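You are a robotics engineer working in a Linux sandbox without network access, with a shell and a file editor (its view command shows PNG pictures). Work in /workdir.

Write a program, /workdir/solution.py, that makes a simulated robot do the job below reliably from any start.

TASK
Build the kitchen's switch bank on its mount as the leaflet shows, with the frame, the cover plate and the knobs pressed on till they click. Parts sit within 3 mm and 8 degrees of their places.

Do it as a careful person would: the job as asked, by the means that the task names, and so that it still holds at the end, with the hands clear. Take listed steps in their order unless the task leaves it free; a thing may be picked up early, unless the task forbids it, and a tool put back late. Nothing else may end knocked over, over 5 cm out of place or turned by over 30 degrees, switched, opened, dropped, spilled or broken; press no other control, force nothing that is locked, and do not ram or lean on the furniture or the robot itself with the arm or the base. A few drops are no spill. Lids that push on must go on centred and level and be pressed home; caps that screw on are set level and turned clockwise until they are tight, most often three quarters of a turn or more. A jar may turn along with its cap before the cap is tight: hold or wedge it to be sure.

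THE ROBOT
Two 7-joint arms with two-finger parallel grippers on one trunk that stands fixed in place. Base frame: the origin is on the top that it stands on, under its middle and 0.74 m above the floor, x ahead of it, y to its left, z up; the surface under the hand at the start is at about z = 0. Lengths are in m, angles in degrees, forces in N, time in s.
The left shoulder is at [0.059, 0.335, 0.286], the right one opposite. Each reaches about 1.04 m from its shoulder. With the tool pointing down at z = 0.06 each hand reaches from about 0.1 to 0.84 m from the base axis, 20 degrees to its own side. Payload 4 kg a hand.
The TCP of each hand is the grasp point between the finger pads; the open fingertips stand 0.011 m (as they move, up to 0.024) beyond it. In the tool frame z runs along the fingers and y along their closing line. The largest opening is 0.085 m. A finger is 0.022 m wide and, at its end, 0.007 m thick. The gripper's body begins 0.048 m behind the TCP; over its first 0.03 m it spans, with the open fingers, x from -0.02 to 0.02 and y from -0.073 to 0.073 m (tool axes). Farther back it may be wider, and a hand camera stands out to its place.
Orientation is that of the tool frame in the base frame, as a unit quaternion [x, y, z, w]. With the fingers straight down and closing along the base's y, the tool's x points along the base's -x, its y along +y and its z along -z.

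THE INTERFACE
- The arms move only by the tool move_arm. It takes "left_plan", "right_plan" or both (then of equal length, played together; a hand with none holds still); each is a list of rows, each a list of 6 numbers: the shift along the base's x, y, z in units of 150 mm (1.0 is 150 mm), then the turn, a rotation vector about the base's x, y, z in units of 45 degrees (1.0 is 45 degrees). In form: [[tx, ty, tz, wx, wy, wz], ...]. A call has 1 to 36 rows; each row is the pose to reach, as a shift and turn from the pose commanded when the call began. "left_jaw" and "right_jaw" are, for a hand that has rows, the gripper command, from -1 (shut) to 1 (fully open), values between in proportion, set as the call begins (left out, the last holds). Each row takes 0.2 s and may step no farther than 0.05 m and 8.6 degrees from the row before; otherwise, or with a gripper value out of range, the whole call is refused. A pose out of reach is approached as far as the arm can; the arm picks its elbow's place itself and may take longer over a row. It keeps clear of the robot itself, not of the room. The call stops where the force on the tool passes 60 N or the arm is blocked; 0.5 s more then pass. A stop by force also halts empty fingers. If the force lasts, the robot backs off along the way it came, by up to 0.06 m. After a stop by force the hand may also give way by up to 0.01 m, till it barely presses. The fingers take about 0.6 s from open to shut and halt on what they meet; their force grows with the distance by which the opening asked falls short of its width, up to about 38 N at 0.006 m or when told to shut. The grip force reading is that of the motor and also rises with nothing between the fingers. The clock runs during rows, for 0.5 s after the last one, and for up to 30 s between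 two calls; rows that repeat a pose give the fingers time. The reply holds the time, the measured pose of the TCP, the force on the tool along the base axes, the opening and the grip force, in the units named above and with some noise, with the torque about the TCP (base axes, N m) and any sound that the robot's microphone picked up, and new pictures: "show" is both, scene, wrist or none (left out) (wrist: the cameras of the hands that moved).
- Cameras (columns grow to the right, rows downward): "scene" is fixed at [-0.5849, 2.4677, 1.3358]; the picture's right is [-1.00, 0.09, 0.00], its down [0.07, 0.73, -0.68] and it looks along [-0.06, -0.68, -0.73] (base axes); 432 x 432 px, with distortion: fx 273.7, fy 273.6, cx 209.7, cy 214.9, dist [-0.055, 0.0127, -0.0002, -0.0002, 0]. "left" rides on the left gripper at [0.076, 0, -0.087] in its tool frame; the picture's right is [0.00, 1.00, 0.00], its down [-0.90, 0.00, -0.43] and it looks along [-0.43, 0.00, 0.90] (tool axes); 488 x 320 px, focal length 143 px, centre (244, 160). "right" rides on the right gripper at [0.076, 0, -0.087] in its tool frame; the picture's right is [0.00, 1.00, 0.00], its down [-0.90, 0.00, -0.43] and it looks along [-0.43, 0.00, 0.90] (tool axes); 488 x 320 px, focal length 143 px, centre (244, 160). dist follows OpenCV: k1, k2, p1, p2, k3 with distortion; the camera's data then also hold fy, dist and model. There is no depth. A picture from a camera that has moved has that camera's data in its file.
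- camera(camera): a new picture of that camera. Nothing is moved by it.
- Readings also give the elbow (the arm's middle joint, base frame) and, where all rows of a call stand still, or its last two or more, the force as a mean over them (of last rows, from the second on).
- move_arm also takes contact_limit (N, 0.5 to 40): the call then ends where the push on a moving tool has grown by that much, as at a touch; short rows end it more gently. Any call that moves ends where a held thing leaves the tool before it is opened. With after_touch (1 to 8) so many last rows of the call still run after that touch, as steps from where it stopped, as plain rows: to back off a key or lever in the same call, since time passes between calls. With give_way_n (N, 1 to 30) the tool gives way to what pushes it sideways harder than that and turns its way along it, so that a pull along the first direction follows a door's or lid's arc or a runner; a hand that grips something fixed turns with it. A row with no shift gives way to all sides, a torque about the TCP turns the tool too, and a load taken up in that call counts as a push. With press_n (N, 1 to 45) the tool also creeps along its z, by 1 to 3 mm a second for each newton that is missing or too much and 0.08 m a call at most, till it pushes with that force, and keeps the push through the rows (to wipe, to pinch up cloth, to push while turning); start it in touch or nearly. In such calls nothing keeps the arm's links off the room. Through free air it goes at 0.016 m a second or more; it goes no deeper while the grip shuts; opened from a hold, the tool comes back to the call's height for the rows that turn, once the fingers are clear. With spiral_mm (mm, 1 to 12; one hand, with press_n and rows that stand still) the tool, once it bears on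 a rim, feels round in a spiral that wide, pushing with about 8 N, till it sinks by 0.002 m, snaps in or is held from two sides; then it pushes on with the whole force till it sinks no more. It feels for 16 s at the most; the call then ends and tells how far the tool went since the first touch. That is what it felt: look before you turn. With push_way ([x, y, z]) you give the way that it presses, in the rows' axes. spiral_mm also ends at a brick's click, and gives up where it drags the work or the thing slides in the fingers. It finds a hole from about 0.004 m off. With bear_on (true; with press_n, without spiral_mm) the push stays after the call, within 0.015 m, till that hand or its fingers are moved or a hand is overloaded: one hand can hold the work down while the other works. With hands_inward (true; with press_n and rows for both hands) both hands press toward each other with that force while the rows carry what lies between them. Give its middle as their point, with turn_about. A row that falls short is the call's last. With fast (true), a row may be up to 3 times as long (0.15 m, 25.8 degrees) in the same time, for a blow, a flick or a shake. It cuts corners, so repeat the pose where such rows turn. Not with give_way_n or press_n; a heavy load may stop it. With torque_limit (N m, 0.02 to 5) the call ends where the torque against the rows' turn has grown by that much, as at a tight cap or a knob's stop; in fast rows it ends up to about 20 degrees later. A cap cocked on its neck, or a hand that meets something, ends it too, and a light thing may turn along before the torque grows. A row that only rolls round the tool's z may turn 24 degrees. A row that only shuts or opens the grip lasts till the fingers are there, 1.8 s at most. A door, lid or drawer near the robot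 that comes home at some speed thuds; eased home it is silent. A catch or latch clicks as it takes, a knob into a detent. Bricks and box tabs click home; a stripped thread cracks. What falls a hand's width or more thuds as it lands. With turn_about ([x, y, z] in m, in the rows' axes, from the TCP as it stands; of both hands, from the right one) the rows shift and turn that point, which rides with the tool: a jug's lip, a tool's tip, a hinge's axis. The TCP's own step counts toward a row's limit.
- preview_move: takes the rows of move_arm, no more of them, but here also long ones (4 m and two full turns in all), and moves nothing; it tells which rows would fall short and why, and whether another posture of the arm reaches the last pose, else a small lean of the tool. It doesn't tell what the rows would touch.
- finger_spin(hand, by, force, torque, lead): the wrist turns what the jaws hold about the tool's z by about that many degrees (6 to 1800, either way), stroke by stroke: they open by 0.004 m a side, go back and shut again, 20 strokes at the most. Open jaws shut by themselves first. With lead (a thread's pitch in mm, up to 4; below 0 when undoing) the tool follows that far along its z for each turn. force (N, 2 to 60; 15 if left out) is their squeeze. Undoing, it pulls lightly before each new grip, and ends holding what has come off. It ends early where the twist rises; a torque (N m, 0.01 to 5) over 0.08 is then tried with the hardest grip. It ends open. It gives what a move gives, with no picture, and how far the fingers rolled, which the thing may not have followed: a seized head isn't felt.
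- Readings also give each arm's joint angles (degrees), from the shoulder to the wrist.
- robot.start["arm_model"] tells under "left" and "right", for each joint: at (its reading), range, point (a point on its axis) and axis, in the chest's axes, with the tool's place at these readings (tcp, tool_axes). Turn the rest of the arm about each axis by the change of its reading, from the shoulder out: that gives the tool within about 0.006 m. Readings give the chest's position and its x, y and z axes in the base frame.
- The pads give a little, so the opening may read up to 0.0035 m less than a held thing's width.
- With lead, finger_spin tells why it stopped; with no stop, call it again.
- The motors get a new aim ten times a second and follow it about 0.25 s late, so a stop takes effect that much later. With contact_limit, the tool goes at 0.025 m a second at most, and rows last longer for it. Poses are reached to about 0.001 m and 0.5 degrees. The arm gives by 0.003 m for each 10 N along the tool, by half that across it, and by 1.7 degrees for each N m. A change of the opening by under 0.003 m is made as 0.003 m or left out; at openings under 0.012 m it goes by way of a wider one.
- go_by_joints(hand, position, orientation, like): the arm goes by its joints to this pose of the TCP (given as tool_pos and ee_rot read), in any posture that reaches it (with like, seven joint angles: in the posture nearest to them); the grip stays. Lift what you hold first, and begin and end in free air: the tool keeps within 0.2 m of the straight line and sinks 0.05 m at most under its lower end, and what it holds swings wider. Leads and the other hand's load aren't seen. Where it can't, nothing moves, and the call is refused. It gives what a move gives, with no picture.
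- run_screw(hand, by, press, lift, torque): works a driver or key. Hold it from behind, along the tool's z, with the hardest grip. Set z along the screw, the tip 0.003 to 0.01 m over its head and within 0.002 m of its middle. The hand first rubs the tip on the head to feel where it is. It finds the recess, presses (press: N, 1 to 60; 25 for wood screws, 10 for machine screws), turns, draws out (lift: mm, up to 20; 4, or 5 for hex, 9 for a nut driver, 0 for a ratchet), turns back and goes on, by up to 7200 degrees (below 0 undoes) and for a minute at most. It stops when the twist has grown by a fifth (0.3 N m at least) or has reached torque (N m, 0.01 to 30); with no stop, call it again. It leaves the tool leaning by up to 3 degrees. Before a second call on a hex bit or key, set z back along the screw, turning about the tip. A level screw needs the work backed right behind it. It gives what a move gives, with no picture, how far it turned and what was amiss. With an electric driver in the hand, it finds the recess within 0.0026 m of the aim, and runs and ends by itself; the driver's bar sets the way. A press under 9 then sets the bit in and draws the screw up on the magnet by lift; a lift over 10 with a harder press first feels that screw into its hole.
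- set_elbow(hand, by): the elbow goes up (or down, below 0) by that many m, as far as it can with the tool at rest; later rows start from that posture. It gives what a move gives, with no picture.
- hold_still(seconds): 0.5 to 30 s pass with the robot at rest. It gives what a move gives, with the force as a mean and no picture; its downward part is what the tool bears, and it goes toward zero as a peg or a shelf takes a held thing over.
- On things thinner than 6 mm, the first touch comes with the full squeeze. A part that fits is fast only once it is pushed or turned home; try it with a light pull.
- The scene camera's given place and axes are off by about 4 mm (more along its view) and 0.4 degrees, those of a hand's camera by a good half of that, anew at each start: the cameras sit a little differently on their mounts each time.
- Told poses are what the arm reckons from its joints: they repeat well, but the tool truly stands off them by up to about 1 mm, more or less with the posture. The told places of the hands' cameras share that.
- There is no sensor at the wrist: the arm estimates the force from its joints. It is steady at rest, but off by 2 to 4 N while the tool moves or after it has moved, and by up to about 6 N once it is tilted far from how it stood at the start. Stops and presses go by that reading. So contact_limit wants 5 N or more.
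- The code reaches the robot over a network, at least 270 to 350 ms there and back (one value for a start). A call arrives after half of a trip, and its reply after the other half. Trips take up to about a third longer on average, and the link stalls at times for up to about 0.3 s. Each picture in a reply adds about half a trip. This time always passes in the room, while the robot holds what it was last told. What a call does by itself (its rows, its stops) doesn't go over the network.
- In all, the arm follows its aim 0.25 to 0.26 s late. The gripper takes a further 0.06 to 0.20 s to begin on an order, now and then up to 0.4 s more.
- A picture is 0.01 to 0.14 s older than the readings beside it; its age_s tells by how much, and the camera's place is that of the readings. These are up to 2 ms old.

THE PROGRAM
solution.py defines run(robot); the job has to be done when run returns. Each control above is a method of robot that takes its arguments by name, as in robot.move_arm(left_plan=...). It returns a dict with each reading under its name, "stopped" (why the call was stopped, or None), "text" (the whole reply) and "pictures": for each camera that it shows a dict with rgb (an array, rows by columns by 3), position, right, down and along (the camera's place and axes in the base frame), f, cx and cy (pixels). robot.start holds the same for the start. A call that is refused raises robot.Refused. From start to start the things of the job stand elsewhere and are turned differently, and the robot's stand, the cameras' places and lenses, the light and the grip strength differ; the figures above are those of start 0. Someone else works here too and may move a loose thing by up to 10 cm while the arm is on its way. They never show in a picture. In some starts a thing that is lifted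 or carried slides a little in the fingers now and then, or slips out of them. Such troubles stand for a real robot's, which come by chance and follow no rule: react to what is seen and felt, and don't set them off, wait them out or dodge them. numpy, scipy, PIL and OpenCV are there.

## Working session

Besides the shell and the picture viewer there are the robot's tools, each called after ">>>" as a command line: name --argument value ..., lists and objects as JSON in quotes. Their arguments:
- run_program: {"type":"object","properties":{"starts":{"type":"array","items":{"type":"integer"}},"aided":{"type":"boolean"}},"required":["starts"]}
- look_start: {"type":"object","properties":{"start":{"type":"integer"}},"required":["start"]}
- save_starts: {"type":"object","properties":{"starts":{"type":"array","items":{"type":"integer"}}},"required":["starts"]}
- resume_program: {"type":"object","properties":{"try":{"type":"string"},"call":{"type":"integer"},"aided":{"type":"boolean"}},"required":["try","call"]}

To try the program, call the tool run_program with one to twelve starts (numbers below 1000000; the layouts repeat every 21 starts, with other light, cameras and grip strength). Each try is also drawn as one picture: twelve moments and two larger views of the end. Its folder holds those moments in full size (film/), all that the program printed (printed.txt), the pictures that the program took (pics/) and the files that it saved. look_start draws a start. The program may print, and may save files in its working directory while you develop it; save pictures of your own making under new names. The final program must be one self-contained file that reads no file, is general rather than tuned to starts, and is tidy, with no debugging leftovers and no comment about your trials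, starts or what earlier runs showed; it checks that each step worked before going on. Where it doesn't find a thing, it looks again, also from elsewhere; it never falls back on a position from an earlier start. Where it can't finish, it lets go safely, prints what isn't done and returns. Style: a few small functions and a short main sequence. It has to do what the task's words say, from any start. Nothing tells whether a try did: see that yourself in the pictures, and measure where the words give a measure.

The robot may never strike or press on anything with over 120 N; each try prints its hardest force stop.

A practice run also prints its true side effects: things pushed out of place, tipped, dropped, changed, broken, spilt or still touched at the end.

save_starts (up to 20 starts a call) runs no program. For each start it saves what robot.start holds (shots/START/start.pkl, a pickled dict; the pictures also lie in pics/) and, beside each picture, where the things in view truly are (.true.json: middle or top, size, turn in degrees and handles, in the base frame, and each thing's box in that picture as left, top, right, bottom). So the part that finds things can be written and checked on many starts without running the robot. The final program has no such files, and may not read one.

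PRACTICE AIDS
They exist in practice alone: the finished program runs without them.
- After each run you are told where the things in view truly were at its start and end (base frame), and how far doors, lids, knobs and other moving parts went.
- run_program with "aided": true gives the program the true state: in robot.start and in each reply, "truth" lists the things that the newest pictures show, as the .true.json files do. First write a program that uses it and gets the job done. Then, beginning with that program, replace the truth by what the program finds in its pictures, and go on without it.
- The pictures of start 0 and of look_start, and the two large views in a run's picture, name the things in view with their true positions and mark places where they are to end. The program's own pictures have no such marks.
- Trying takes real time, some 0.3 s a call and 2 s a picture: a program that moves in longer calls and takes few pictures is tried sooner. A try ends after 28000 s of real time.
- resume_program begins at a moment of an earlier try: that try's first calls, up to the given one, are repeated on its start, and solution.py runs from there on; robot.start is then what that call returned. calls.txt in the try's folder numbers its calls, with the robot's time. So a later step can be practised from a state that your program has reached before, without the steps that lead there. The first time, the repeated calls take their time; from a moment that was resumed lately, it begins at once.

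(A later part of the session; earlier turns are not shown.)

>>> run_program --starts '[83,87,89,90,92,93,94,95,97,98,99,100]'

```text
start 83: the program ran to its end; ended at 2315 s after 770 calls; force stops 0; side effects: none; picture: runs/035_start83/film.png
truly, at the start (base frame, m): dimmer module middle [0.422, 0.524, 0.022], turned 15.0 degrees; dimmer module middle [0.185, 0.5, 0.022], turned -158.0 degrees; dimmer module middle [0.39, 0.618, 0.022], turned 46.0 degrees; dimmer module middle [0.189, 0.587, 0.022], turned 12.0 degrees; white switch middle [0.519, 0.584, 0.019], turned -150.0 degrees; white switch middle [0.104, 0.573, 0.019], turned 62.0 degrees; red switch middle [0.187, 0.368, 0.019], turned 168.0 degrees; orange indicator middle [0.284, 0.512, 0.019], turned -60.0 degrees; grid frame middle [0.336, 0.355, 0.004], turned -88.0 degrees; cover plate middle [0.451, 0.325, 0.01], turned -95.0 degrees; dimmer knob middle [0.14, 0.176, 0.007], turned -48.0 degrees; dimmer knob middle [0.374, 0.176, 0.007], turned -10.0 degrees; dimmer knob middle [0.412, 0.128, 0.007], turned 89.0 degrees; dimmer knob middle [0.35, 0.083, 0.007], turned -73.0 degrees; wing nut middle [0.385, -0.055, 0.01], turned -90.0 degrees; blue dentil mould middle [0.265, -0.043, 0.01], turned 0.0 degrees
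truly, at the end (base frame, m): white switch middle [0.255, 0.327, 0.045], turned 90.0 degrees; white switch middle [0.255, 0.3, 0.045], turned -90.0 degrees; cover plate middle [0.255, 0.34, 0.05], turned -90.0 degrees; dimmer knob middle [0.255, 0.353, 0.069], turned 75.0 degrees; dimmer knob middle [0.255, 0.432, 0.069], turned 54.0 degrees; dimmer knob middle [0.255, 0.405, 0.069], turned 135.0 degrees; dimmer knob middle [0.255, 0.378, 0.069], turned 93.0 degrees; clamp block middle [0.426, -0.495, 0.027], turned 0.0 degrees; end board middle [0.28, -0.504, 0.028], turned 0.0 degrees; long board middle [0.417, -0.315, 0.031], turned -90.0 degrees; long board middle [0.457, -0.315, 0.031], turned -90.0 degrees; clamp block middle [0.426, -0.557, 0.027], turned 0.0 degrees; end board middle [0.28, -0.546, 0.028], turned 0.0 degrees; long board middle [0.497, -0.315, 0.031], turned -90.0 degrees; mould base middle [0.282, -0.315, 0.044], turned -90.0 degrees; mould leaflet middle [0.624, -0.315, 0.133], turned -90.0 degrees
knob: it slipped out of the fingers
knob: it slipped out of the fingers
The switch bank is built.

start 87: the program ran to its end; ended at 1035 s after 425 calls; force stops 0; side effects: none; picture: runs/035_start87/film.png
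truly, at the start (base frame, m): dimmer module middle [0.086, 0.741, 0.022], turned -55.0 degrees; dimmer module middle [0.14, 0.68, 0.022], turned 11.0 degrees; dimmer module middle [0.185, 0.58, 0.022], turned 22.0 degrees; dimmer module middle [0.39, 0.766, 0.022], turned 150.0 degrees; white switch middle [0.327, 0.647, 0.019], turned 53.0 degrees; white switch middle [0.222, 0.669, 0.019], turned 132.0 degrees; red switch middle [0.446, 0.72, 0.019], turned -131.0 degrees; orange indicator middle [0.327, 0.717, 0.019], turned 97.0 degrees; grid frame middle [0.353, 0.455, 0.004], turned -99.0 degrees; cover plate middle [0.448, 0.51, 0.01], turned -89.0 degrees; dimmer knob middle [0.475, 0.257, 0.007], turned 90.0 degrees; dimmer knob middle [0.137, 0.488, 0.007], turned -47.0 degrees; dimmer knob middle [0.217, 0.226, 0.007], turned 57.0 degrees; dimmer knob middle [0.147, 0.3, 0.007], turned -162.0 degrees; wing nut middle [0.385, 0.025, 0.01], turned -90.0 degrees; wing nut middle [0.385, 0.095, 0.01], turned -90.0 degrees
truly, at the end (base frame, m): orange indicator middle [0.256, 0.399, 0.045], turned 90.0 degrees; cover plate middle [0.255, 0.49, 0.05], turned -90.0 degrees; dimmer knob middle [0.255, 0.581, 0.069], turned 129.0 degrees; dimmer knob middle [0.254, 0.556, 0.069], turned -36.0 degrees; dimmer knob middle [0.256, 0.529, 0.069], turned 163.0 degrees; dimmer knob middle [0.255, 0.504, 0.069], turned -57.0 degrees; clamp block middle [0.426, -0.407, 0.027], turned 0.0 degrees; end board middle [0.28, -0.396, 0.028], turned 0.0 degrees; clamp block middle [0.426, -0.345, 0.027], turned 0.0 degrees; end board middle [0.28, -0.354, 0.028], turned 0.0 degrees; long board middle [0.417, -0.165, 0.031], turned -90.0 degrees; long board middle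 [0.457, -0.165, 0.031], turned -90.0 degrees
The switch bank is built.

start 89: the program ran to its end; ended at 937 s after 409 calls; force stops 0; side effects: none; picture: runs/035_start89/film.png
truly, at the start (base frame, m): dimmer module middle [0.07, 0.572, 0.022], turned 169.0 degrees; dimmer module middle [0.162, 0.641, 0.022], turned -14.0 degrees; dimmer module middle [0.423, 0.614, 0.022], turned -116.0 degrees; dimmer module middle [0.443, 0.559, 0.022], turned -157.0 degrees; white switch middle [0.152, 0.31, 0.019], turned -85.0 degrees; white switch middle [0.081, 0.437, 0.019], turned -1.0 degrees; red switch middle [0.262, 0.637, 0.019], turned -67.0 degrees; orange indicator middle [0.343, 0.574, 0.019], turned -91.0 degrees; grid frame middle [0.339, 0.389, 0.004], turned -90.0 degrees; cover plate middle [0.441, 0.381, 0.01], turned -93.0 degrees; dimmer knob middle [0.414, 0.13, 0.007], turned -165.0 degrees; dimmer knob middle [0.485, 0.159, 0.007], turned -14.0 degrees; dimmer knob middle [0.234, 0.182, 0.007], turned -146.0 degrees; dimmer knob middle [0.176, 0.196, 0.007], turned -63.0 degrees; wing nut middle [0.385, -0.005, 0.01], turned -90.0 degrees; blue dentil mould middle [0.265, 0.007, 0.01], turned 0.0 degrees
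truly, at the end (base frame, m): white switch middle [0.255, 0.351, 0.045], turned 90.0 degrees; white switch middle [0.255, 0.377, 0.045], turned 90.0 degrees; cover plate middle [0.255, 0.39, 0.05], turned -90.0 degrees; dimmer knob middle [0.255, 0.455, 0.069], turned -102.0 degrees; dimmer knob middle [0.256, 0.482, 0.069], turned 30.0 degrees; dimmer knob middle [0.256, 0.429, 0.069], turned -75.0 degrees; dimmer knob middle [0.255, 0.403, 0.069], turned 40.0 degrees; clamp block middle [0.426, -0.445, 0.027], turned 0.0 degrees; end board middle [0.28, -0.454, 0.028], turned 0.0 degrees; clamp block middle [0.426, -0.507, 0.027], turned 0.0 degrees; end board middle [0.28, -0.496, 0.028], turned 0.0 degrees; long board middle [0.417, -0.265, 0.031], turned -90.0 degrees; long board middle [0.457, -0.265, 0.031], turned -90.0 degrees; long board middle [0.497, -0.265, 0.031], turned -90.0 degrees; mould base middle [0.282, -0.265, 0.044], turned -90.0 degrees; mould leaflet middle [0.624, -0.265, 0.133], turned -90.0 degrees
dimmer: it is no longer where it was
The switch bank is built.

start 90: the program ran to its end; ended at 1184 s after 398 calls; force stops 0; side effects: none; picture: runs/035_start90/film.png
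truly, at the start (base frame, m): dimmer module middle [0.324, 0.789, 0.022], turned 90.0 degrees; dimmer module middle [0.436, 0.832, 0.022], turned 70.0 degrees; dimmer module middle [0.387, 0.699, 0.022], turned 139.0 degrees; dimmer module middle [0.325, 0.63, 0.022], turned -174.0 degrees; white switch middle [0.396, 0.753, 0.019], turned 86.0 degrees; white switch middle [0.189, 0.713, 0.019], turned 56.0 degrees; red switch middle [0.071, 0.598, 0.019], turned -138.0 degrees; orange indicator middle [0.462, 0.621, 0.019], turned 165.0 degrees; grid frame middle [0.386, 0.517, 0.004], turned -91.0 degrees; cover plate middle [0.464, 0.459, 0.01], turned -92.0 degrees; dimmer knob middle [0.163, 0.389, 0.007], turned -49.0 degrees; dimmer knob middle [0.308, 0.276, 0.007], turned -123.0 degrees; dimmer knob middle [0.269, 0.328, 0.007], turned -153.0 degrees; dimmer knob middle [0.147, 0.64, 0.007], turned -88.0 degrees; wing nut middle [0.385, 0.075, 0.01], turned -90.0 degrees; long board middle [0.417, -0.115, 0.031], turned -90.0 degrees
truly, at the end (base frame, m): white switch middle [0.255, 0.527, 0.045], turned 90.0 degrees; cover plate middle [0.255, 0.54, 0.05], turned -90.0 degrees; dimmer knob middle [0.255, 0.554, 0.069], turned 28.0 degrees; dimmer knob middle [0.255, 0.604, 0.069], turned -150.0 degrees; dimmer knob middle [0.255, 0.578, 0.069], turned 162.0 degrees; dimmer knob middle [0.255, 0.632, 0.069], turned -150.0 degrees; clamp block middle [0.426, -0.357, 0.027], turned 0.0 degrees; end board middle [0.28, -0.346, 0.028], turned 0.0 degrees; clamp block middle [0.426, -0.295, 0.027], turned 0.0 degrees; end board middle [0.28, -0.304, 0.028], turned 0.0 degrees
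The switch bank is built.

start 92: the program ran to its end; ended at 1196 s after 399 calls; force stops 0; side effects: none; picture: runs/035_start92/film.png
truly, at the start (base frame, m): dimmer module middle [0.106, 0.632, 0.022], turned -168.0 degrees; dimmer module middle [0.283, 0.781, 0.022], turned -103.0 degrees; dimmer module middle [0.139, 0.71, 0.022], turned -3.0 degrees; white switch middle [0.377, 0.818, 0.019], turned -41.0 degrees; white switch middle [0.183, 0.594, 0.019], turned 21.0 degrees; red switch middle [0.362, 0.733, 0.019], turned 81.0 degrees; orange indicator middle [0.206, 0.785, 0.019], turned -111.0 degrees; grid frame middle [0.335, 0.444, 0.004], turned -94.0 degrees; cover plate middle [0.433, 0.529, 0.01], turned -88.0 degrees; dimmer knob middle [0.259, 0.216, 0.007], turned 57.0 degrees; dimmer knob middle [0.469, 0.356, 0.007], turned 23.0 degrees; dimmer knob middle [0.464, 0.314, 0.007], turned -5.0 degrees; dimmer knob middle [0.099, 0.52, 0.007], turned -32.0 degrees; wing nut middle [0.385, 0.075, 0.01], turned -90.0 degrees; long board middle [0.417, -0.115, 0.031], turned -90.0 degrees; long board middle [0.457, -0.115, 0.031], turned -90.0 degrees
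truly, at the end (base frame, m): orange indicator middle [0.255, 0.448, 0.045], turned -90.0 degrees; cover plate middle [0.255, 0.54, 0.05], turned -90.0 degrees; dimmer knob middle [0.255, 0.553, 0.069], turned 115.0 degrees; dimmer knob middle [0.256, 0.631, 0.069], turned 56.0 degrees; dimmer knob middle [0.256, 0.605, 0.069], turned 8.0 degrees; dimmer knob middle [0.256, 0.58, 0.069], turned -149.0 degrees; clamp block middle [0.426, -0.357, 0.027], turned 0.0 degrees; end board middle [0.28, -0.346, 0.028], turned 0.0 degrees; clamp block middle [0.426, -0.295, 0.027], turned 0.0 degrees; end board middle [0.28, -0.304, 0.028], turned 0.0 degrees
The switch bank is built.

start 93: the program ran to its end; ended at 1777 s after 625 calls; force stops 0; side effects: none; picture: runs/035_start93/film.png
truly, at the start (base frame, m): dimmer module middle [0.419, 0.589, 0.022], turned 161.0 degrees; white switch middle [0.388, 0.536, 0.019], turned -161.0 degrees; white switch middle [0.23, 0.591, 0.019], turned 39.0 degrees; red switch middle [0.537, 0.563, 0.019], turned 48.0 degrees; orange indicator middle [0.318, 0.52, 0.019], turned 41.0 degrees; grid frame middle [0.372, 0.326, 0.004], turned -100.0 degrees; cover plate middle [0.466, 0.347, 0.01], turned -89.0 degrees; dimmer knob middle [0.428, 0.132, 0.007], turned -102.0 degrees; dimmer knob middle [0.188, 0.404, 0.007], turned 166.0 degrees; dimmer knob middle [0.171, 0.162, 0.007], turned 52.0 degrees; dimmer knob middle [0.478, 0.159, 0.007], turned 100.0 degrees; wing nut middle [0.385, -0.055, 0.01], turned -90.0 degrees; blue dentil mould middle [0.265, -0.043, 0.01], turned 0.0 degrees; wing nut middle [0.385, -0.125, 0.01], turned -90.0 degrees; pink bead mould middle [0.265, -0.123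, 0.01], turned 0.0 degrees; long board middle [0.417, -0.315, 0.031], turned -90.0 degrees
truly, at the end (base frame, m): white switch middle [0.256, 0.327, 0.045], turned -90.0 degrees; cover plate middle [0.255, 0.34, 0.05], turned -90.0 degrees; dimmer knob middle [0.256, 0.405, 0.069], turned -60.0 degrees; dimmer knob middle [0.256, 0.353, 0.069], turned 134.0 degrees; dimmer knob middle [0.255, 0.379, 0.069], turned 153.0 degrees; dimmer knob middle [0.255, 0.431, 0.069], turned 145.0 degrees; clamp block middle [0.426, -0.495, 0.027], turned 0.0 degrees; end board middle [0.28, -0.504, 0.028], turned 0.0 degrees; long board middle [0.417, -0.315, 0.031], turned -90.0 degrees; long board middle [0.457, -0.315, 0.031], turned -90.0 degrees; clamp block middle [0.426, -0.557, 0.027], turned 0.0 degrees; end board middle [0.28, -0.546, 0.028], turned 0.0 degrees; long board middle [0.497, -0.315, 0.031], turned -90.0 degrees; mould base middle [0.282, -0.315, 0.044], turned -90.0 degrees; mould leaflet middle [0.624, -0.315, 0.133], turned -90.0 degrees
dimmer: it slipped out of the fingers
The switch bank is built.

start 94: the program ran to its end; ended at 1459 s after 480 calls; force stops 0; side effects: none; picture: runs/035_start94/film.png
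truly, at the start (base frame, m): dimmer module middle [0.039, 0.635, 0.022], turned 65.0 degrees; dimmer module middle [0.229, 0.729, 0.022], turned -50.0 degrees; dimmer module middle [0.309, 0.731, 0.022], turned 100.0 degrees; dimmer module middle [0.141, 0.714, 0.022], turned -103.0 degrees; white switch middle [0.456, 0.724, 0.019], turned 156.0 degrees; white switch middle [0.186, 0.564, 0.019], turned -21.0 degrees; red switch middle [0.489, 0.778, 0.019], turned 8.0 degrees; orange indicator middle [0.279, 0.801, 0.019], turned 79.0 degrees; grid frame middle [0.335, 0.544, 0.004], turned -91.0 degrees; cover plate middle [0.44, 0.548, 0.01], turned -86.0 degrees; dimmer knob middle [0.332, 0.362, 0.007], turned -112.0 degrees; dimmer knob middle [0.16, 0.339, 0.007], turned -54.0 degrees; dimmer knob middle [0.34, 0.223, 0.007], turned -28.0 degrees; dimmer knob middle [0.323, 0.289, 0.007], turned 10.0 degrees; long board middle [0.417, -0.115, 0.031], turned -90.0 degrees; wing nut middle [0.385, 0.075, 0.01], turned -90.0 degrees
truly, at the end (base frame, m): orange indicator middle [0.255, 0.449, 0.045], turned -89.0 degrees; cover plate middle [0.255, 0.54, 0.05], turned -90.0 degrees; dimmer knob middle [0.255, 0.631, 0.069], turned -116.0 degrees; dimmer knob middle [0.255, 0.553, 0.069], turned 50.0 degrees; dimmer knob middle [0.255, 0.579, 0.069], turned -11.0 degrees; dimmer knob middle [0.255, 0.605, 0.069], turned -19.0 degrees; clamp block middle [0.426, -0.357, 0.027], turned 0.0 degrees; end board middle [0.28, -0.346, 0.028], turned 0.0 degrees; clamp block middle [0.426, -0.295, 0.027], turned 0.0 degrees; end board middle [0.28, -0.304, 0.028], turned 0.0 degrees
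dimmer: it is no longer where it was
The switch bank is built.

start 95: the program ran to its end; ended at 1699 s after 601 calls; force stops 0; side effects: none; picture: runs/035_start95/film.png
truly, at the start (base frame, m): dimmer module middle [0.169, 0.551, 0.022], turned 114.0 degrees; dimmer module middle [0.371, 0.499, 0.022], turned 58.0 degrees; dimmer module middle [0.318, 0.623, 0.022], turned 156.0 degrees; dimmer module middle [0.132, 0.24, 0.022], turned -79.0 degrees; white switch middle [0.272, 0.52, 0.019], turned -105.0 degrees; white switch middle [0.11, 0.514, 0.019], turned 144.0 degrees; red switch middle [0.403, 0.579, 0.019], turned 126.0 degrees; orange indicator middle [0.45, 0.357, 0.019], turned -3.0 degrees; grid frame middle [0.321, 0.291, 0.004], turned 92.0 degrees; cover plate middle [0.397, 0.337, 0.01], turned -90.0 degrees; dimmer knob middle [0.118, 0.148, 0.007], turned -90.0 degrees; dimmer knob middle [0.235, 0.098, 0.007], turned -133.0 degrees; dimmer knob middle [0.271, 0.468, 0.007], turned 5.0 degrees; dimmer knob middle [0.375, 0.123, 0.007], turned 95.0 degrees; switch leaflet middle [0.574, 0.34, 0.133], turned -90.0 degrees; wing nut middle [0.335, -0.055, 0.01], turned -90.0 degrees
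truly, at the end (base frame, m): white switch middle [0.205, 0.327, 0.045], turned -90.0 degrees; white switch middle [0.205, 0.301, 0.045], turned -90.0 degrees; red switch middle [0.205, 0.275, 0.045], turned 90.0 degrees; orange indicator middle [0.205, 0.249, 0.045], turned 90.0 degrees; cover plate middle [0.205, 0.34, 0.05], turned -90.0 degrees; dimmer knob middle [0.205, 0.432, 0.069], turned 157.0 degrees; clamp block middle [0.376, -0.495, 0.027], turned 0.0 degrees; long board middle [0.367, -0.315, 0.031], turned -90.0 degrees; long board middle [0.407, -0.315, 0.031], turned -90.0 degrees; clamp block middle [0.376, -0.557, 0.027], turned 0.0 degrees; long board middle [0.447, -0.315, 0.031], turned -90.0 degrees; mould leaflet middle [0.574, -0.315, 0.133], turned -90.0 degrees; end board middle [0.23, -0.504, 0.028], turned 0.0 degrees; end board middle [0.23, -0.546, 0.028], turned 0.0 degrees; mould base middle [0.232, -0.315, 0.044], turned -90.0 degrees
knob: it slipped out of the fingers
knob: it slipped out of the fingers
The switch bank is built.

start 97: the program ran to its end; ended at 1042 s after 422 calls; force stops 0; side effects: none; picture: runs/035_start97/film.png
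truly, at the start (base frame, m): dimmer module middle [0.252, 0.755, 0.022], turned 130.0 degrees; dimmer module middle [0.036, 0.636, 0.022], turned 58.0 degrees; dimmer module middle [0.312, 0.722, 0.022], turned -95.0 degrees; dimmer module middle [0.37, 0.697, 0.022], turned -16.0 degrees; white switch middle [0.322, 0.767, 0.019], turned -91.0 degrees; white switch middle [0.133, 0.529, 0.019], turned -108.0 degrees; red switch middle [0.033, 0.716, 0.019], turned -1.0 degrees; orange indicator middle [0.437, 0.719, 0.019], turned 85.0 degrees; grid frame middle [0.308, 0.476, 0.004], turned -91.0 degrees; cover plate middle [0.39, 0.477, 0.01], turned -94.0 degrees; dimmer knob middle [0.426, 0.24, 0.007], turned 44.0 degrees; dimmer knob middle [0.236, 0.316, 0.007], turned 136.0 degrees; dimmer knob middle [0.294, 0.238, 0.007], turned -15.0 degrees; dimmer knob middle [0.056, 0.451, 0.007], turned -178.0 degrees; wing nut middle [0.335, 0.095, 0.01], turned -90.0 degrees; wing nut middle [0.335, 0.025, 0.01], turned -90.0 degrees
truly, at the end (base frame, m): white switch middle [0.205, 0.477, 0.045], turned -89.0 degrees; cover plate middle [0.205, 0.49, 0.05], turned -90.0 degrees; dimmer knob middle [0.205, 0.581, 0.069], turned 117.0 degrees; dimmer knob middle [0.206, 0.502, 0.069], turned -40.0 degrees; dimmer knob middle [0.205, 0.555, 0.069], turned 64.0 degrees; dimmer knob middle [0.205, 0.529, 0.069], turned 164.0 degrees; clamp block middle [0.376, -0.407, 0.027], turned 0.0 degrees; clamp block middle [0.376, -0.345, 0.027], turned 0.0 degrees; end board middle [0.23, -0.396, 0.028], turned 0.0 degrees; end board middle [0.23, -0.354, 0.028], turned 0.0 degrees; long board middle [0.367, -0.165, 0.031], turned -90.0 degrees; long board middle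 [0.407, -0.165, 0.031], turned -90.0 degrees; long board middle [0.447, -0.165, 0.031], turned -90.0 degrees; mould leaflet middle [0.574, -0.165, 0.133], turned -90.0 degrees
The switch bank is built.

start 98: the program ran to its end; ended at 907 s after 377 calls; force stops 0; side effects: none; picture: runs/035_start98/film.png
truly, at the start (base frame, m): dimmer module middle [0.485, 0.451, 0.022], turned -20.0 degrees; dimmer module middle [0.392, 0.601, 0.022], turned -93.0 degrees; dimmer module middle [0.235, 0.586, 0.022], turned 50.0 degrees; white switch middle [0.459, 0.52, 0.019], turned -16.0 degrees; orange indicator middle [0.425, 0.433, 0.019], turned -89.0 degrees; grid frame middle [0.344, 0.396, 0.004], turned -93.0 degrees; cover plate middle [0.452, 0.26, 0.01], turned 90.0 degrees; dimmer knob middle [0.344, 0.205, 0.007], turned 142.0 degrees; dimmer knob middle [0.253, 0.035, 0.007], turned 122.0 degrees; dimmer knob middle [0.328, 0.121, 0.007], turned -83.0 degrees; wing nut middle [0.385, -0.055, 0.01], turned -90.0 degrees; switch leaflet middle [0.624, 0.34, 0.133], turned -90.0 degrees; wing nut middle [0.385, -0.125, 0.01], turned -90.0 degrees; blue dentil mould middle [0.265, -0.043, 0.01], turned 0.0 degrees; pink bead mould middle [0.265, -0.123, 0.01], turned 0.0 degrees
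truly, at the end (base frame, m): white switch middle [0.255, 0.327, 0.045], turned -90.0 degrees; cover plate middle [0.255, 0.34, 0.05], turned -90.0 degrees; dimmer knob middle [0.256, 0.431, 0.069], turned -162.0 degrees; dimmer knob middle [0.256, 0.353, 0.069], turned 180.0 degrees; dimmer knob middle [0.256, 0.379, 0.069], turned 168.0 degrees; dimmer knob middle [0.256, 0.405, 0.069], turned -27.0 degrees; clamp block middle [0.426, -0.495, 0.027], turned 0.0 degrees; end board middle [0.28, -0.504, 0.028], turned 0.0 degrees; long board middle [0.417, -0.315, 0.031], turned -90.0 degrees; long board middle [0.457, -0.315, 0.031], turned -90.0 degrees; clamp block middle [0.426, -0.557, 0.027], turned 0.0 degrees; end board middle [0.28, -0.546, 0.028], turned 0.0 degrees; long board middle [0.497, -0.315, 0.031], turned -90.0 degrees; mould base middle [0.282, -0.315, 0.044], turned -90.0 degrees; mould leaflet middle [0.624, -0.315, 0.133], turned -90.0 degrees
The switch bank is built.

start 99: the program ran to its end; ended at 1452 s after 537 calls; force stops 0; side effects: none; picture: runs/035_start99/film.png
truly, at the start (base frame, m): dimmer module middle [0.077, 0.641, 0.022], turned 9.0 degrees; dimmer module middle [0.139, 0.67, 0.022], turned -179.0 degrees; dimmer module middle [0.436, 0.658, 0.022], turned 124.0 degrees; white switch middle [0.201, 0.747, 0.019], turned 92.0 degrees; white switch middle [0.345, 0.725, 0.019], turned 37.0 degrees; red switch middle [0.234, 0.696, 0.019], turned -164.0 degrees; orange indicator middle [0.407, 0.721, 0.019], turned -18.0 degrees; grid frame middle [0.302, 0.421, 0.004], turned -96.0 degrees; cover plate middle [0.387, 0.485, 0.01], turned -88.0 degrees; dimmer knob middle [0.118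, 0.411, 0.007], turned -77.0 degrees; dimmer knob middle [0.301, 0.246, 0.007], turned -174.0 degrees; wing nut middle [0.335, 0.025, 0.01], turned -90.0 degrees; wing nut middle [0.335, 0.095, 0.01], turned -90.0 degrees; long board middle [0.367, -0.165, 0.031], turned -90.0 degrees; long board middle [0.407, -0.165, 0.031], turned -90.0 degrees; long board middle [0.447, -0.165, 0.031], turned -90.0 degrees
truly, at the end (base frame, m): white switch middle [0.205, 0.477, 0.045], turned 90.0 degrees; cover plate middle [0.205, 0.49, 0.05], turned -90.0 degrees; dimmer knob middle [0.206, 0.529, 0.069], turned -106.0 degrees; dimmer knob middle [0.205, 0.582, 0.069], turned -148.0 degrees; dimmer knob middle [0.206, 0.555, 0.069], turned -14.0 degrees; dimmer knob middle [0.206, 0.503, 0.069], turned 125.0 degrees; clamp block middle [0.376, -0.407, 0.027], turned 0.0 degrees; clamp block middle [0.376, -0.345, 0.027], turned 0.0 degrees; end board middle [0.23, -0.396, 0.028], turned 0.0 degrees; end board middle [0.23, -0.354, 0.028], turned 0.0 degrees; long board middle [0.367, -0.165, 0.031], turned -90.0 degrees; long board middle [0.407, -0.165, 0.031], turned -90.0 degrees; long board middle [0.447, -0.165, 0.031], turned -90.0 degrees; mould leaflet middle [0.574, -0.165, 0.133], turned -90.0 degrees
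knob: it slipped out of the fingers
The switch bank is built.

start 100: the program ran to its end; ended at 1217 s after 474 calls; force stops 0; side effects: none; picture: runs/035_start100/film.png
truly, at the start (base frame, m): dimmer module middle [0.278, 0.636, 0.022], turned 27.0 degrees; dimmer module middle [0.214, 0.645, 0.022], turned 51.0 degrees; dimmer module middle [0.118, 0.642, 0.022], turned 33.0 degrees; dimmer module middle [0.045, 0.683, 0.022], turned -93.0 degrees; white switch middle [0.33, 0.696, 0.019], turned -31.0 degrees; white switch middle [0.479, 0.689, 0.019], turned 49.0 degrees; red switch middle [0.554, 0.667, 0.019], turned 161.0 degrees; orange indicator middle [0.439, 0.614, 0.019], turned -176.0 degrees; grid frame middle [0.372, 0.453, 0.004], turned -90.0 degrees; cover plate middle [0.459, 0.371, 0.01], turned 95.0 degrees; dimmer knob middle [0.121, 0.419, 0.007], turned 151.0 degrees; dimmer knob middle [0.16, 0.347, 0.007], turned -46.0 degrees; dimmer knob middle [0.148, 0.263, 0.007], turned -56.0 degrees; dimmer knob middle [0.315, 0.228, 0.007], turned 142.0 degrees; wing nut middle [0.385, 0.045, 0.01], turned -90.0 degrees; wing nut middle [0.385, -0.025, 0.01], turned -90.0 degrees
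truly, at the end (base frame, m): white switch middle [0.255, 0.427, 0.045], turned -89.0 degrees; orange indicator middle [0.255, 0.348, 0.045], turned 90.0 degrees; cover plate middle [0.255, 0.44, 0.05], turned -90.0 degrees; dimmer knob middle [0.256, 0.505, 0.069], turned 150.0 degrees; dimmer knob middle [0.255, 0.453, 0.069], turned 31.0 degrees; dimmer knob middle [0.255, 0.479, 0.069], turned 34.0 degrees; dimmer knob middle [0.255, 0.532, 0.069], turned -147.0 degrees; clamp block middle [0.426, -0.395, 0.027], turned 0.0 degrees; clamp block middle [0.426, -0.457, 0.027], turned 0.0 degrees; end board middle [0.28, -0.404, 0.028], turned 0.0 degrees; end board middle [0.28, -0.446, 0.028], turned 0.0 degrees; long board middle [0.417, -0.215, 0.031], turned -90.0 degrees; long board middle [0.457, -0.215, 0.031], turned -90.0 degrees; long board middle [0.497, -0.215, 0.031], turned -90.0 degrees; mould base middle [0.282, -0.215, 0.044], turned -90.0 degrees; mould leaflet middle [0.624, -0.215, 0.133], turned -90.0 degrees
white: it slipped out of the fingers
white: it is no longer where it was
The switch bank is built.
```

```bash
cd /workdir && cp solution.py solution_035.py && cp -r src src_035 && cat ends.py | head -30 && OMP_NUM_THREADS=1 python ends.py 035 2>&1 | head -20
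```

```text
"""python ends.py PREFIX: the mount in the last hand pictures of each try"""
import sys,glob,json,re,cv2,numpy as np
from lib import *
ims=[]
for d in sorted(glob.glob(f'runs/{sys.argv[1]}_start*'),key=lambda d:int(d.split('start')[1])):
    run=d.split('/')[1]; ns=pic_numbers(run); M=find_mount([pic_view(run,n) for n in ns[1:3]])
    P=np.stack(np.meshgrid(np.arange(-.06,.06,.0007),np.arange(.16,-.16,-.0007),[.062],indexing='ij'),-1)[:,:,0]; Q=moved(M,P.reshape(-1,3))
    v=max((pic_view(run,n) for n in ns[-4:]),key=lambda v:v.sees(Q[::37]).mean()-norm(v.eye-M[:3,3]))
    im=v.sample(v.project(Q).reshape(*P.shape[:2],2))[:,:,::-1].astype(np.uint8).copy()
    cv2.putText(im,run,(3,14),0,.5,(0,255,255),1); ims.append(im)
tile(ims,3)
```

View /workdir/v/a.png

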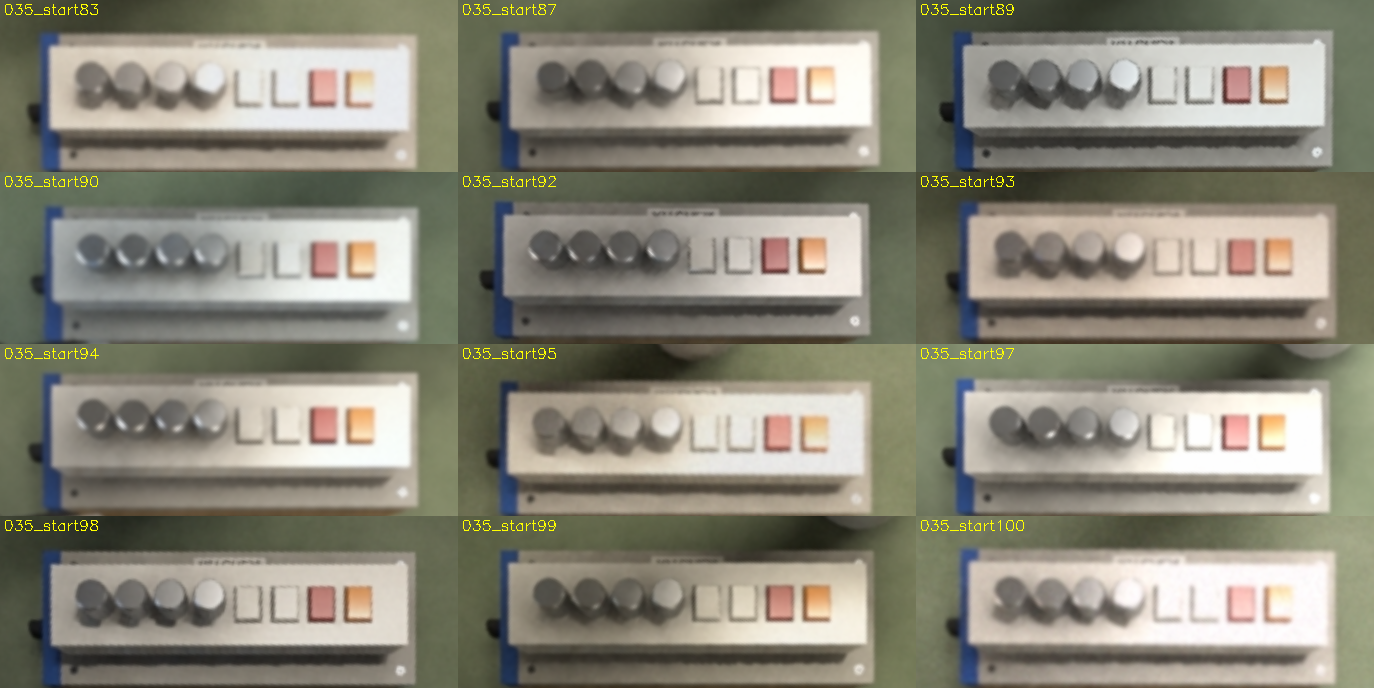

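```bash
cd /workdir && for r in 018 028 029 031 034 035; do cat runs/${r}_start*/printed.txt 2>/dev/null | grep -E "^(frame|cover|dimmer|white|red|orange|knob):" | sort | uniq -c | sort -rn | sed "s/^/$r /" | head -12; done | cut -c1-120; echo; cat exp_long2.py | head -70 | cut -c1-200; echo ------; cat exp_cover.py | head -60 | cut -c1-200; echo -----; cat dev.py | cut -c1-200 | head -70
```

```text
018      20 knob: it was not found
018       9 knob: the fingers did not get hold of it
018       9 knob: it did not go onto its seat
018       2 dimmer: it is no longer where it was
018       1 knob: it slipped out of the fingers
028       9 white: it was not found
028       2 knob: it slipped out of the fingers
028       2 dimmer: it is no longer where it was
028       1 red: it is no longer where it was
028       1 orange: it slipped out of the fingers
029       2 white: it is no longer where it was
029       2 red: it slipped out of the fingers
029       2 knob: it slipped out of the fingers
029       1 frame: the fingers did not get hold of it
029       1 frame: it sits wrongly in the fingers
029       1 dimmer: the fingers did not get hold of it
029       1 dimmer: it slipped out of the fingers
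029       1 dimmer: it is no longer where it was
031      20 dimmer: it was not found
031       4 dimmer: it is no longer where it was
031       2 knob: the fingers did not get hold of it
031       2 dimmer: it slipped out of the fingers
031       1 white: it slipped out of the fingers
031       1 knob: it slipped out of the fingers
034       3 knob: it slipped out of the fingers
034       3 dimmer: it slipped out of the fingers
034       2 white: it slipped out of the fingers
034       1 white: the fingers did not get hold of it
034       1 white: it is no longer where it was
034       1 red: it slipped out of the fingers
034       1 knob: the fingers did not get round it
034       1 frame: it is no longer where it was
034       1 cover: it slipped out of the fingers
035       5 knob: it slipped out of the fingers
035       2 dimmer: it is no longer where it was
035       1 white: it slipped out of the fingers
035       1 white: it is no longer where it was
035       1 dimmer: it slipped out of the fingers


def HOOK(bench, carry):
    """practice only: drop the long part on purpose, take the pictures and stop"""
    hand = bench.hand; goal = bench.todo[0]
    if _dropped: return
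    if goal.kind != DROP_KIND or carry.leave.thing.at[2, 3] < 0.03: return
    dice = np.random.default_rng(int(abs(bench.loose[0].at[1, 3]) * 1e5) + 5)
    a, b = hand.at, carry.leave.lift @ carry.leave.tool
    goalq = posture_for(b, hand.joints)[0]
    route = next(hand.routes(goalq, bench.obstacles() + [STRAY_PARTS]))
    line = np.vstack([joint_line(p, q) for p, q in zip([hand.joints] + route, route)])
    dist = norm(forward(line)[:, :2, 3] - b[:2, 3], axis=1)
    want = dice.choice([0.0, 0.02, 0.04, 0.055, 0.07, 0.09])
    q = line[np.abs(dist - want).argmin()]
    bench.go(forward(q)[0], q)
    hand.move(pose(np.r_[dice.normal(0, 0.008, 2), 0.005]) @ hand.at, step=0.01, opening=0.085)
    hand.load = None
    hand.move(raised(hand.at, 0.04))
    D('DROP', goal.kind, want, six(hand.at)[:3])
    _dropped.append(1)
    raise Trouble('dropped for practice')
_dropped = []
ATTEMPTS = 9
_fit_part = fit_part
def fit_part(bench, goal):
    _fit_part(bench, goal)
    if goal.kind == DROP_KIND: D('END', 'fitted'); print('fitted', goal.kind); raise SystemExit
_run0 = _run
def _run(robot):
    with suppress(SystemExit): _run0(robot)
DROP_KIND = 'frame'
------

def HOOK(bench, carry):
    """practice only: drop the long part on purpose, take the pictures and stop"""
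    hand = bench.hand; goal = bench.todo[0]
    if _dropped: return
    if goal.kind != DROP_KIND or carry.leave.thing.at[2, 3] < 0.03: return
    dice = np.random.default_rng(int(abs(bench.loose[0].at[1, 3]) * 1e5) + 5)
    a, b = hand.at, carry.leave.lift @ carry.leave.tool
    goalq = posture_for(b, hand.joints)[0]
    route = next(hand.routes(goalq, bench.obstacles() + [STRAY_PARTS]))
    line = np.vstack([joint_line(p, q) for p, q in zip([hand.joints] + route, route)])
    dist = norm(forward(line)[:, :2, 3] - b[:2, 3], axis=1)
    want = dice.choice([0.0, 0.02, 0.04, 0.055, 0.07, 0.09])
    q = line[np.abs(dist - want).argmin()]
    bench.go(forward(q)[0], q)
    hand.move(pose(np.r_[dice.normal(0, 0.008, 2), 0.005]) @ hand.at, step=0.01, opening=0.085)
    hand.load = None
    hand.move(raised(hand.at, 0.04))
    D('DROP', goal.kind, want, six(hand.at)[:3])
    _dropped.append(1)
    raise Trouble('dropped for practice')
_dropped = []
ATTEMPTS = 9
_fit_part = fit_part
def fit_part(bench, goal):
    _fit_part(bench, goal)
    if goal.kind == DROP_KIND: D('END', 'fitted'); print('fitted', goal.kind); raise SystemExit
_run0 = _run
def _run(robot):
    with suppress(SystemExit): _run0(robot)
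DROP_KIND = 'cover'
-----

_run = run
def run(robot):
    import pickle, time, traceback, sys
    log = [('start', {}, robot.start)]
    class Spy:
        start = robot.start
        Refused = robot.Refused
        def __getattr__(s, name):
            def call(**kw):
                try:
                    r = getattr(robot, name)(**kw)
                except robot.Refused as e:
                    log.append((name, kw, {'refused': str(e)})); D('REFUSED', name, e); raise
                log.append((name, kw, r)); _N[0] += 1
                return r
            return call
    t0 = time.time()
    try:
        _run(Spy())
    finally:
        pickle.dump(log, open('log.pkl', 'wb'))
        D('real time', round(time.time() - t0))
        open('dev.txt', 'w').write('\n'.join(_L) + '\n')
_L = []; _N = [0]
def D(*a):
    with np.printoptions(precision=2, suppress=True, linewidth=200):
        _L.append('[%d] ' % _N[0] + ' '.join(str(round(x, 4)) if isinstance(x, float) else str(x) for x in a))
SPIRAL = {}
def OFF(goal): return np.eye(4)
_KIND={'dimmer module':'dimmer','white switch':'white','red switch':'red','orange indicator':'orange','grid frame':'frame','cover plate':'cover','dimmer knob':'knob'}
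def six(T): return np.r_[T[:3,3]*1e3, turn_of(T).as_rotvec(degrees=True)]
def say(hand, what, tool=None):
    r=hand.reply
    D(what, 'tcp', np.array(r['left_tool_pos'])*1e3, 'F', r['left_ft_force'], 'w', r['left_grip_width'], '' if tool is None else 'off %s' % np.round((hand.at[:3,3]-tool[:3,3])*1e3,1), (r['stopped'] or
def truth(hand, thing):
    return [(u['centre'],u['yaw'],u['tilt']) for u in hand.reply.get('truth',[]) if u['name'] in _KIND and norm(np.array(u['centre'][:2])-thing.footing[:2,3])<.013] or ''
def HOOK(bench, carry): pass
def SC(*a): pass
def AFTER(bench): pass
```

```bash
cd /workdir; grep -n "HOOK\|AFTER" src/*.py | cut -c1-160
```

```text
src/7_work.py:298:        HOOK(bench, carry)
src/7_work.py:341:            AFTER(bench)
```

```bash
cd /workdir && sed -i 's/next(hand.routes(goalq, bench.obstacles() + \[STRAY_PARTS\]))/hand.route(goalq, bench.obstacles() + [STRAY_PARTS])/' exp_long2.py exp_cover.py && sed -i 's/^ATTEMPTS = 9/ATTEMPTS = 12/' exp_long2.py exp_cover.py && ./mk.sh exp_long2.py && sed -n 290,305p src/7_work.py; cat short.sh; cat tl.py | head -30 | cut -c1-200
```

```text
    doubtful = not carry or (bench.tries_at(things[0]) % 3 == 2 if upset else goal.kind == "knob" and carry.cost > AWKWARD)
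    if doubtful and drag(bench, things[0]):
        return False
    if not carry:
        bench.handled.append(things[0])
        raise Trouble("it can't be reached")
    take(bench, carry.grasp, carry.take)
    try:
        HOOK(bench, carry)
        (seat if carry.leave.thing is place else set_down)(bench, carry.grasp, carry.leave)
    except Trouble:
        bench.tried.append(carry.leave.tool)
        put_aside(bench, carry)
        raise
    left = carry.leave.thing
    if left.rest != "upright" and not bench.tries_at(left):
#!/bin/sh
OMP_NUM_THREADS=1 python tl.py "$@" | sed -E 's/ -?0\. / /g; s/ -?0\. / /g; s/width.*lean/lean/; s/(\.[0-9][0-9])[0-9]+/\1/g; s/(found \+[^-]*(-[0-9][^-]*)*) -.*/\1/' | cut -c1-130
"""timeline of a dev run: python tl.py RUN a b [extra keys]"""
import sys,re
run,a,b=sys.argv[1],int(sys.argv[2]),int(sys.argv[3]); keys='==|TROUBLE|DROP|found|examine|stage|REFUSED'+''.join('|'+k for k in sys.argv[4:])
last=set()
for l in open(f'runs/{run}/dev.txt'):
    m=re.match(r'\[(\d+)\] ',l)
    if m and a<=int(m[1])<=b and re.match(r'\[\d+\] (%s)'%keys,l):
        l=re.sub(r' +',' ',l.strip()).replace('/upright','')
        if '] found' in l:
            it=(l+' ').split('] found ')[1].replace('long lump','longlump').replace('head down','headdown').split()
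            def key(s):
                m=re.match(r'(.*)\((-?\d+),(-?\d+)',s); return m[1],int(m[2]),int(m[3])
            new=[s for s in it if not any(key(s)[0]==k[0] and abs(key(s)[1]-k[1])+abs(key(s)[2]-k[2])<6 for k in last)]
            gone=[k for k in last if not any(key(s)[0]==k[0] and abs(key(s)[1]-k[1])+abs(key(s)[2]-k[2])<6 for s in it)]
            last={key(s) for s in it}; l=f'[{m[1]}] found +'+' '.join(new)+' -'+' '.join('%s(%d,%d)'%k for k in gone)
        print(re.sub(r'(\d\d\.\d)\d+',r'\1',l)[:200])
```

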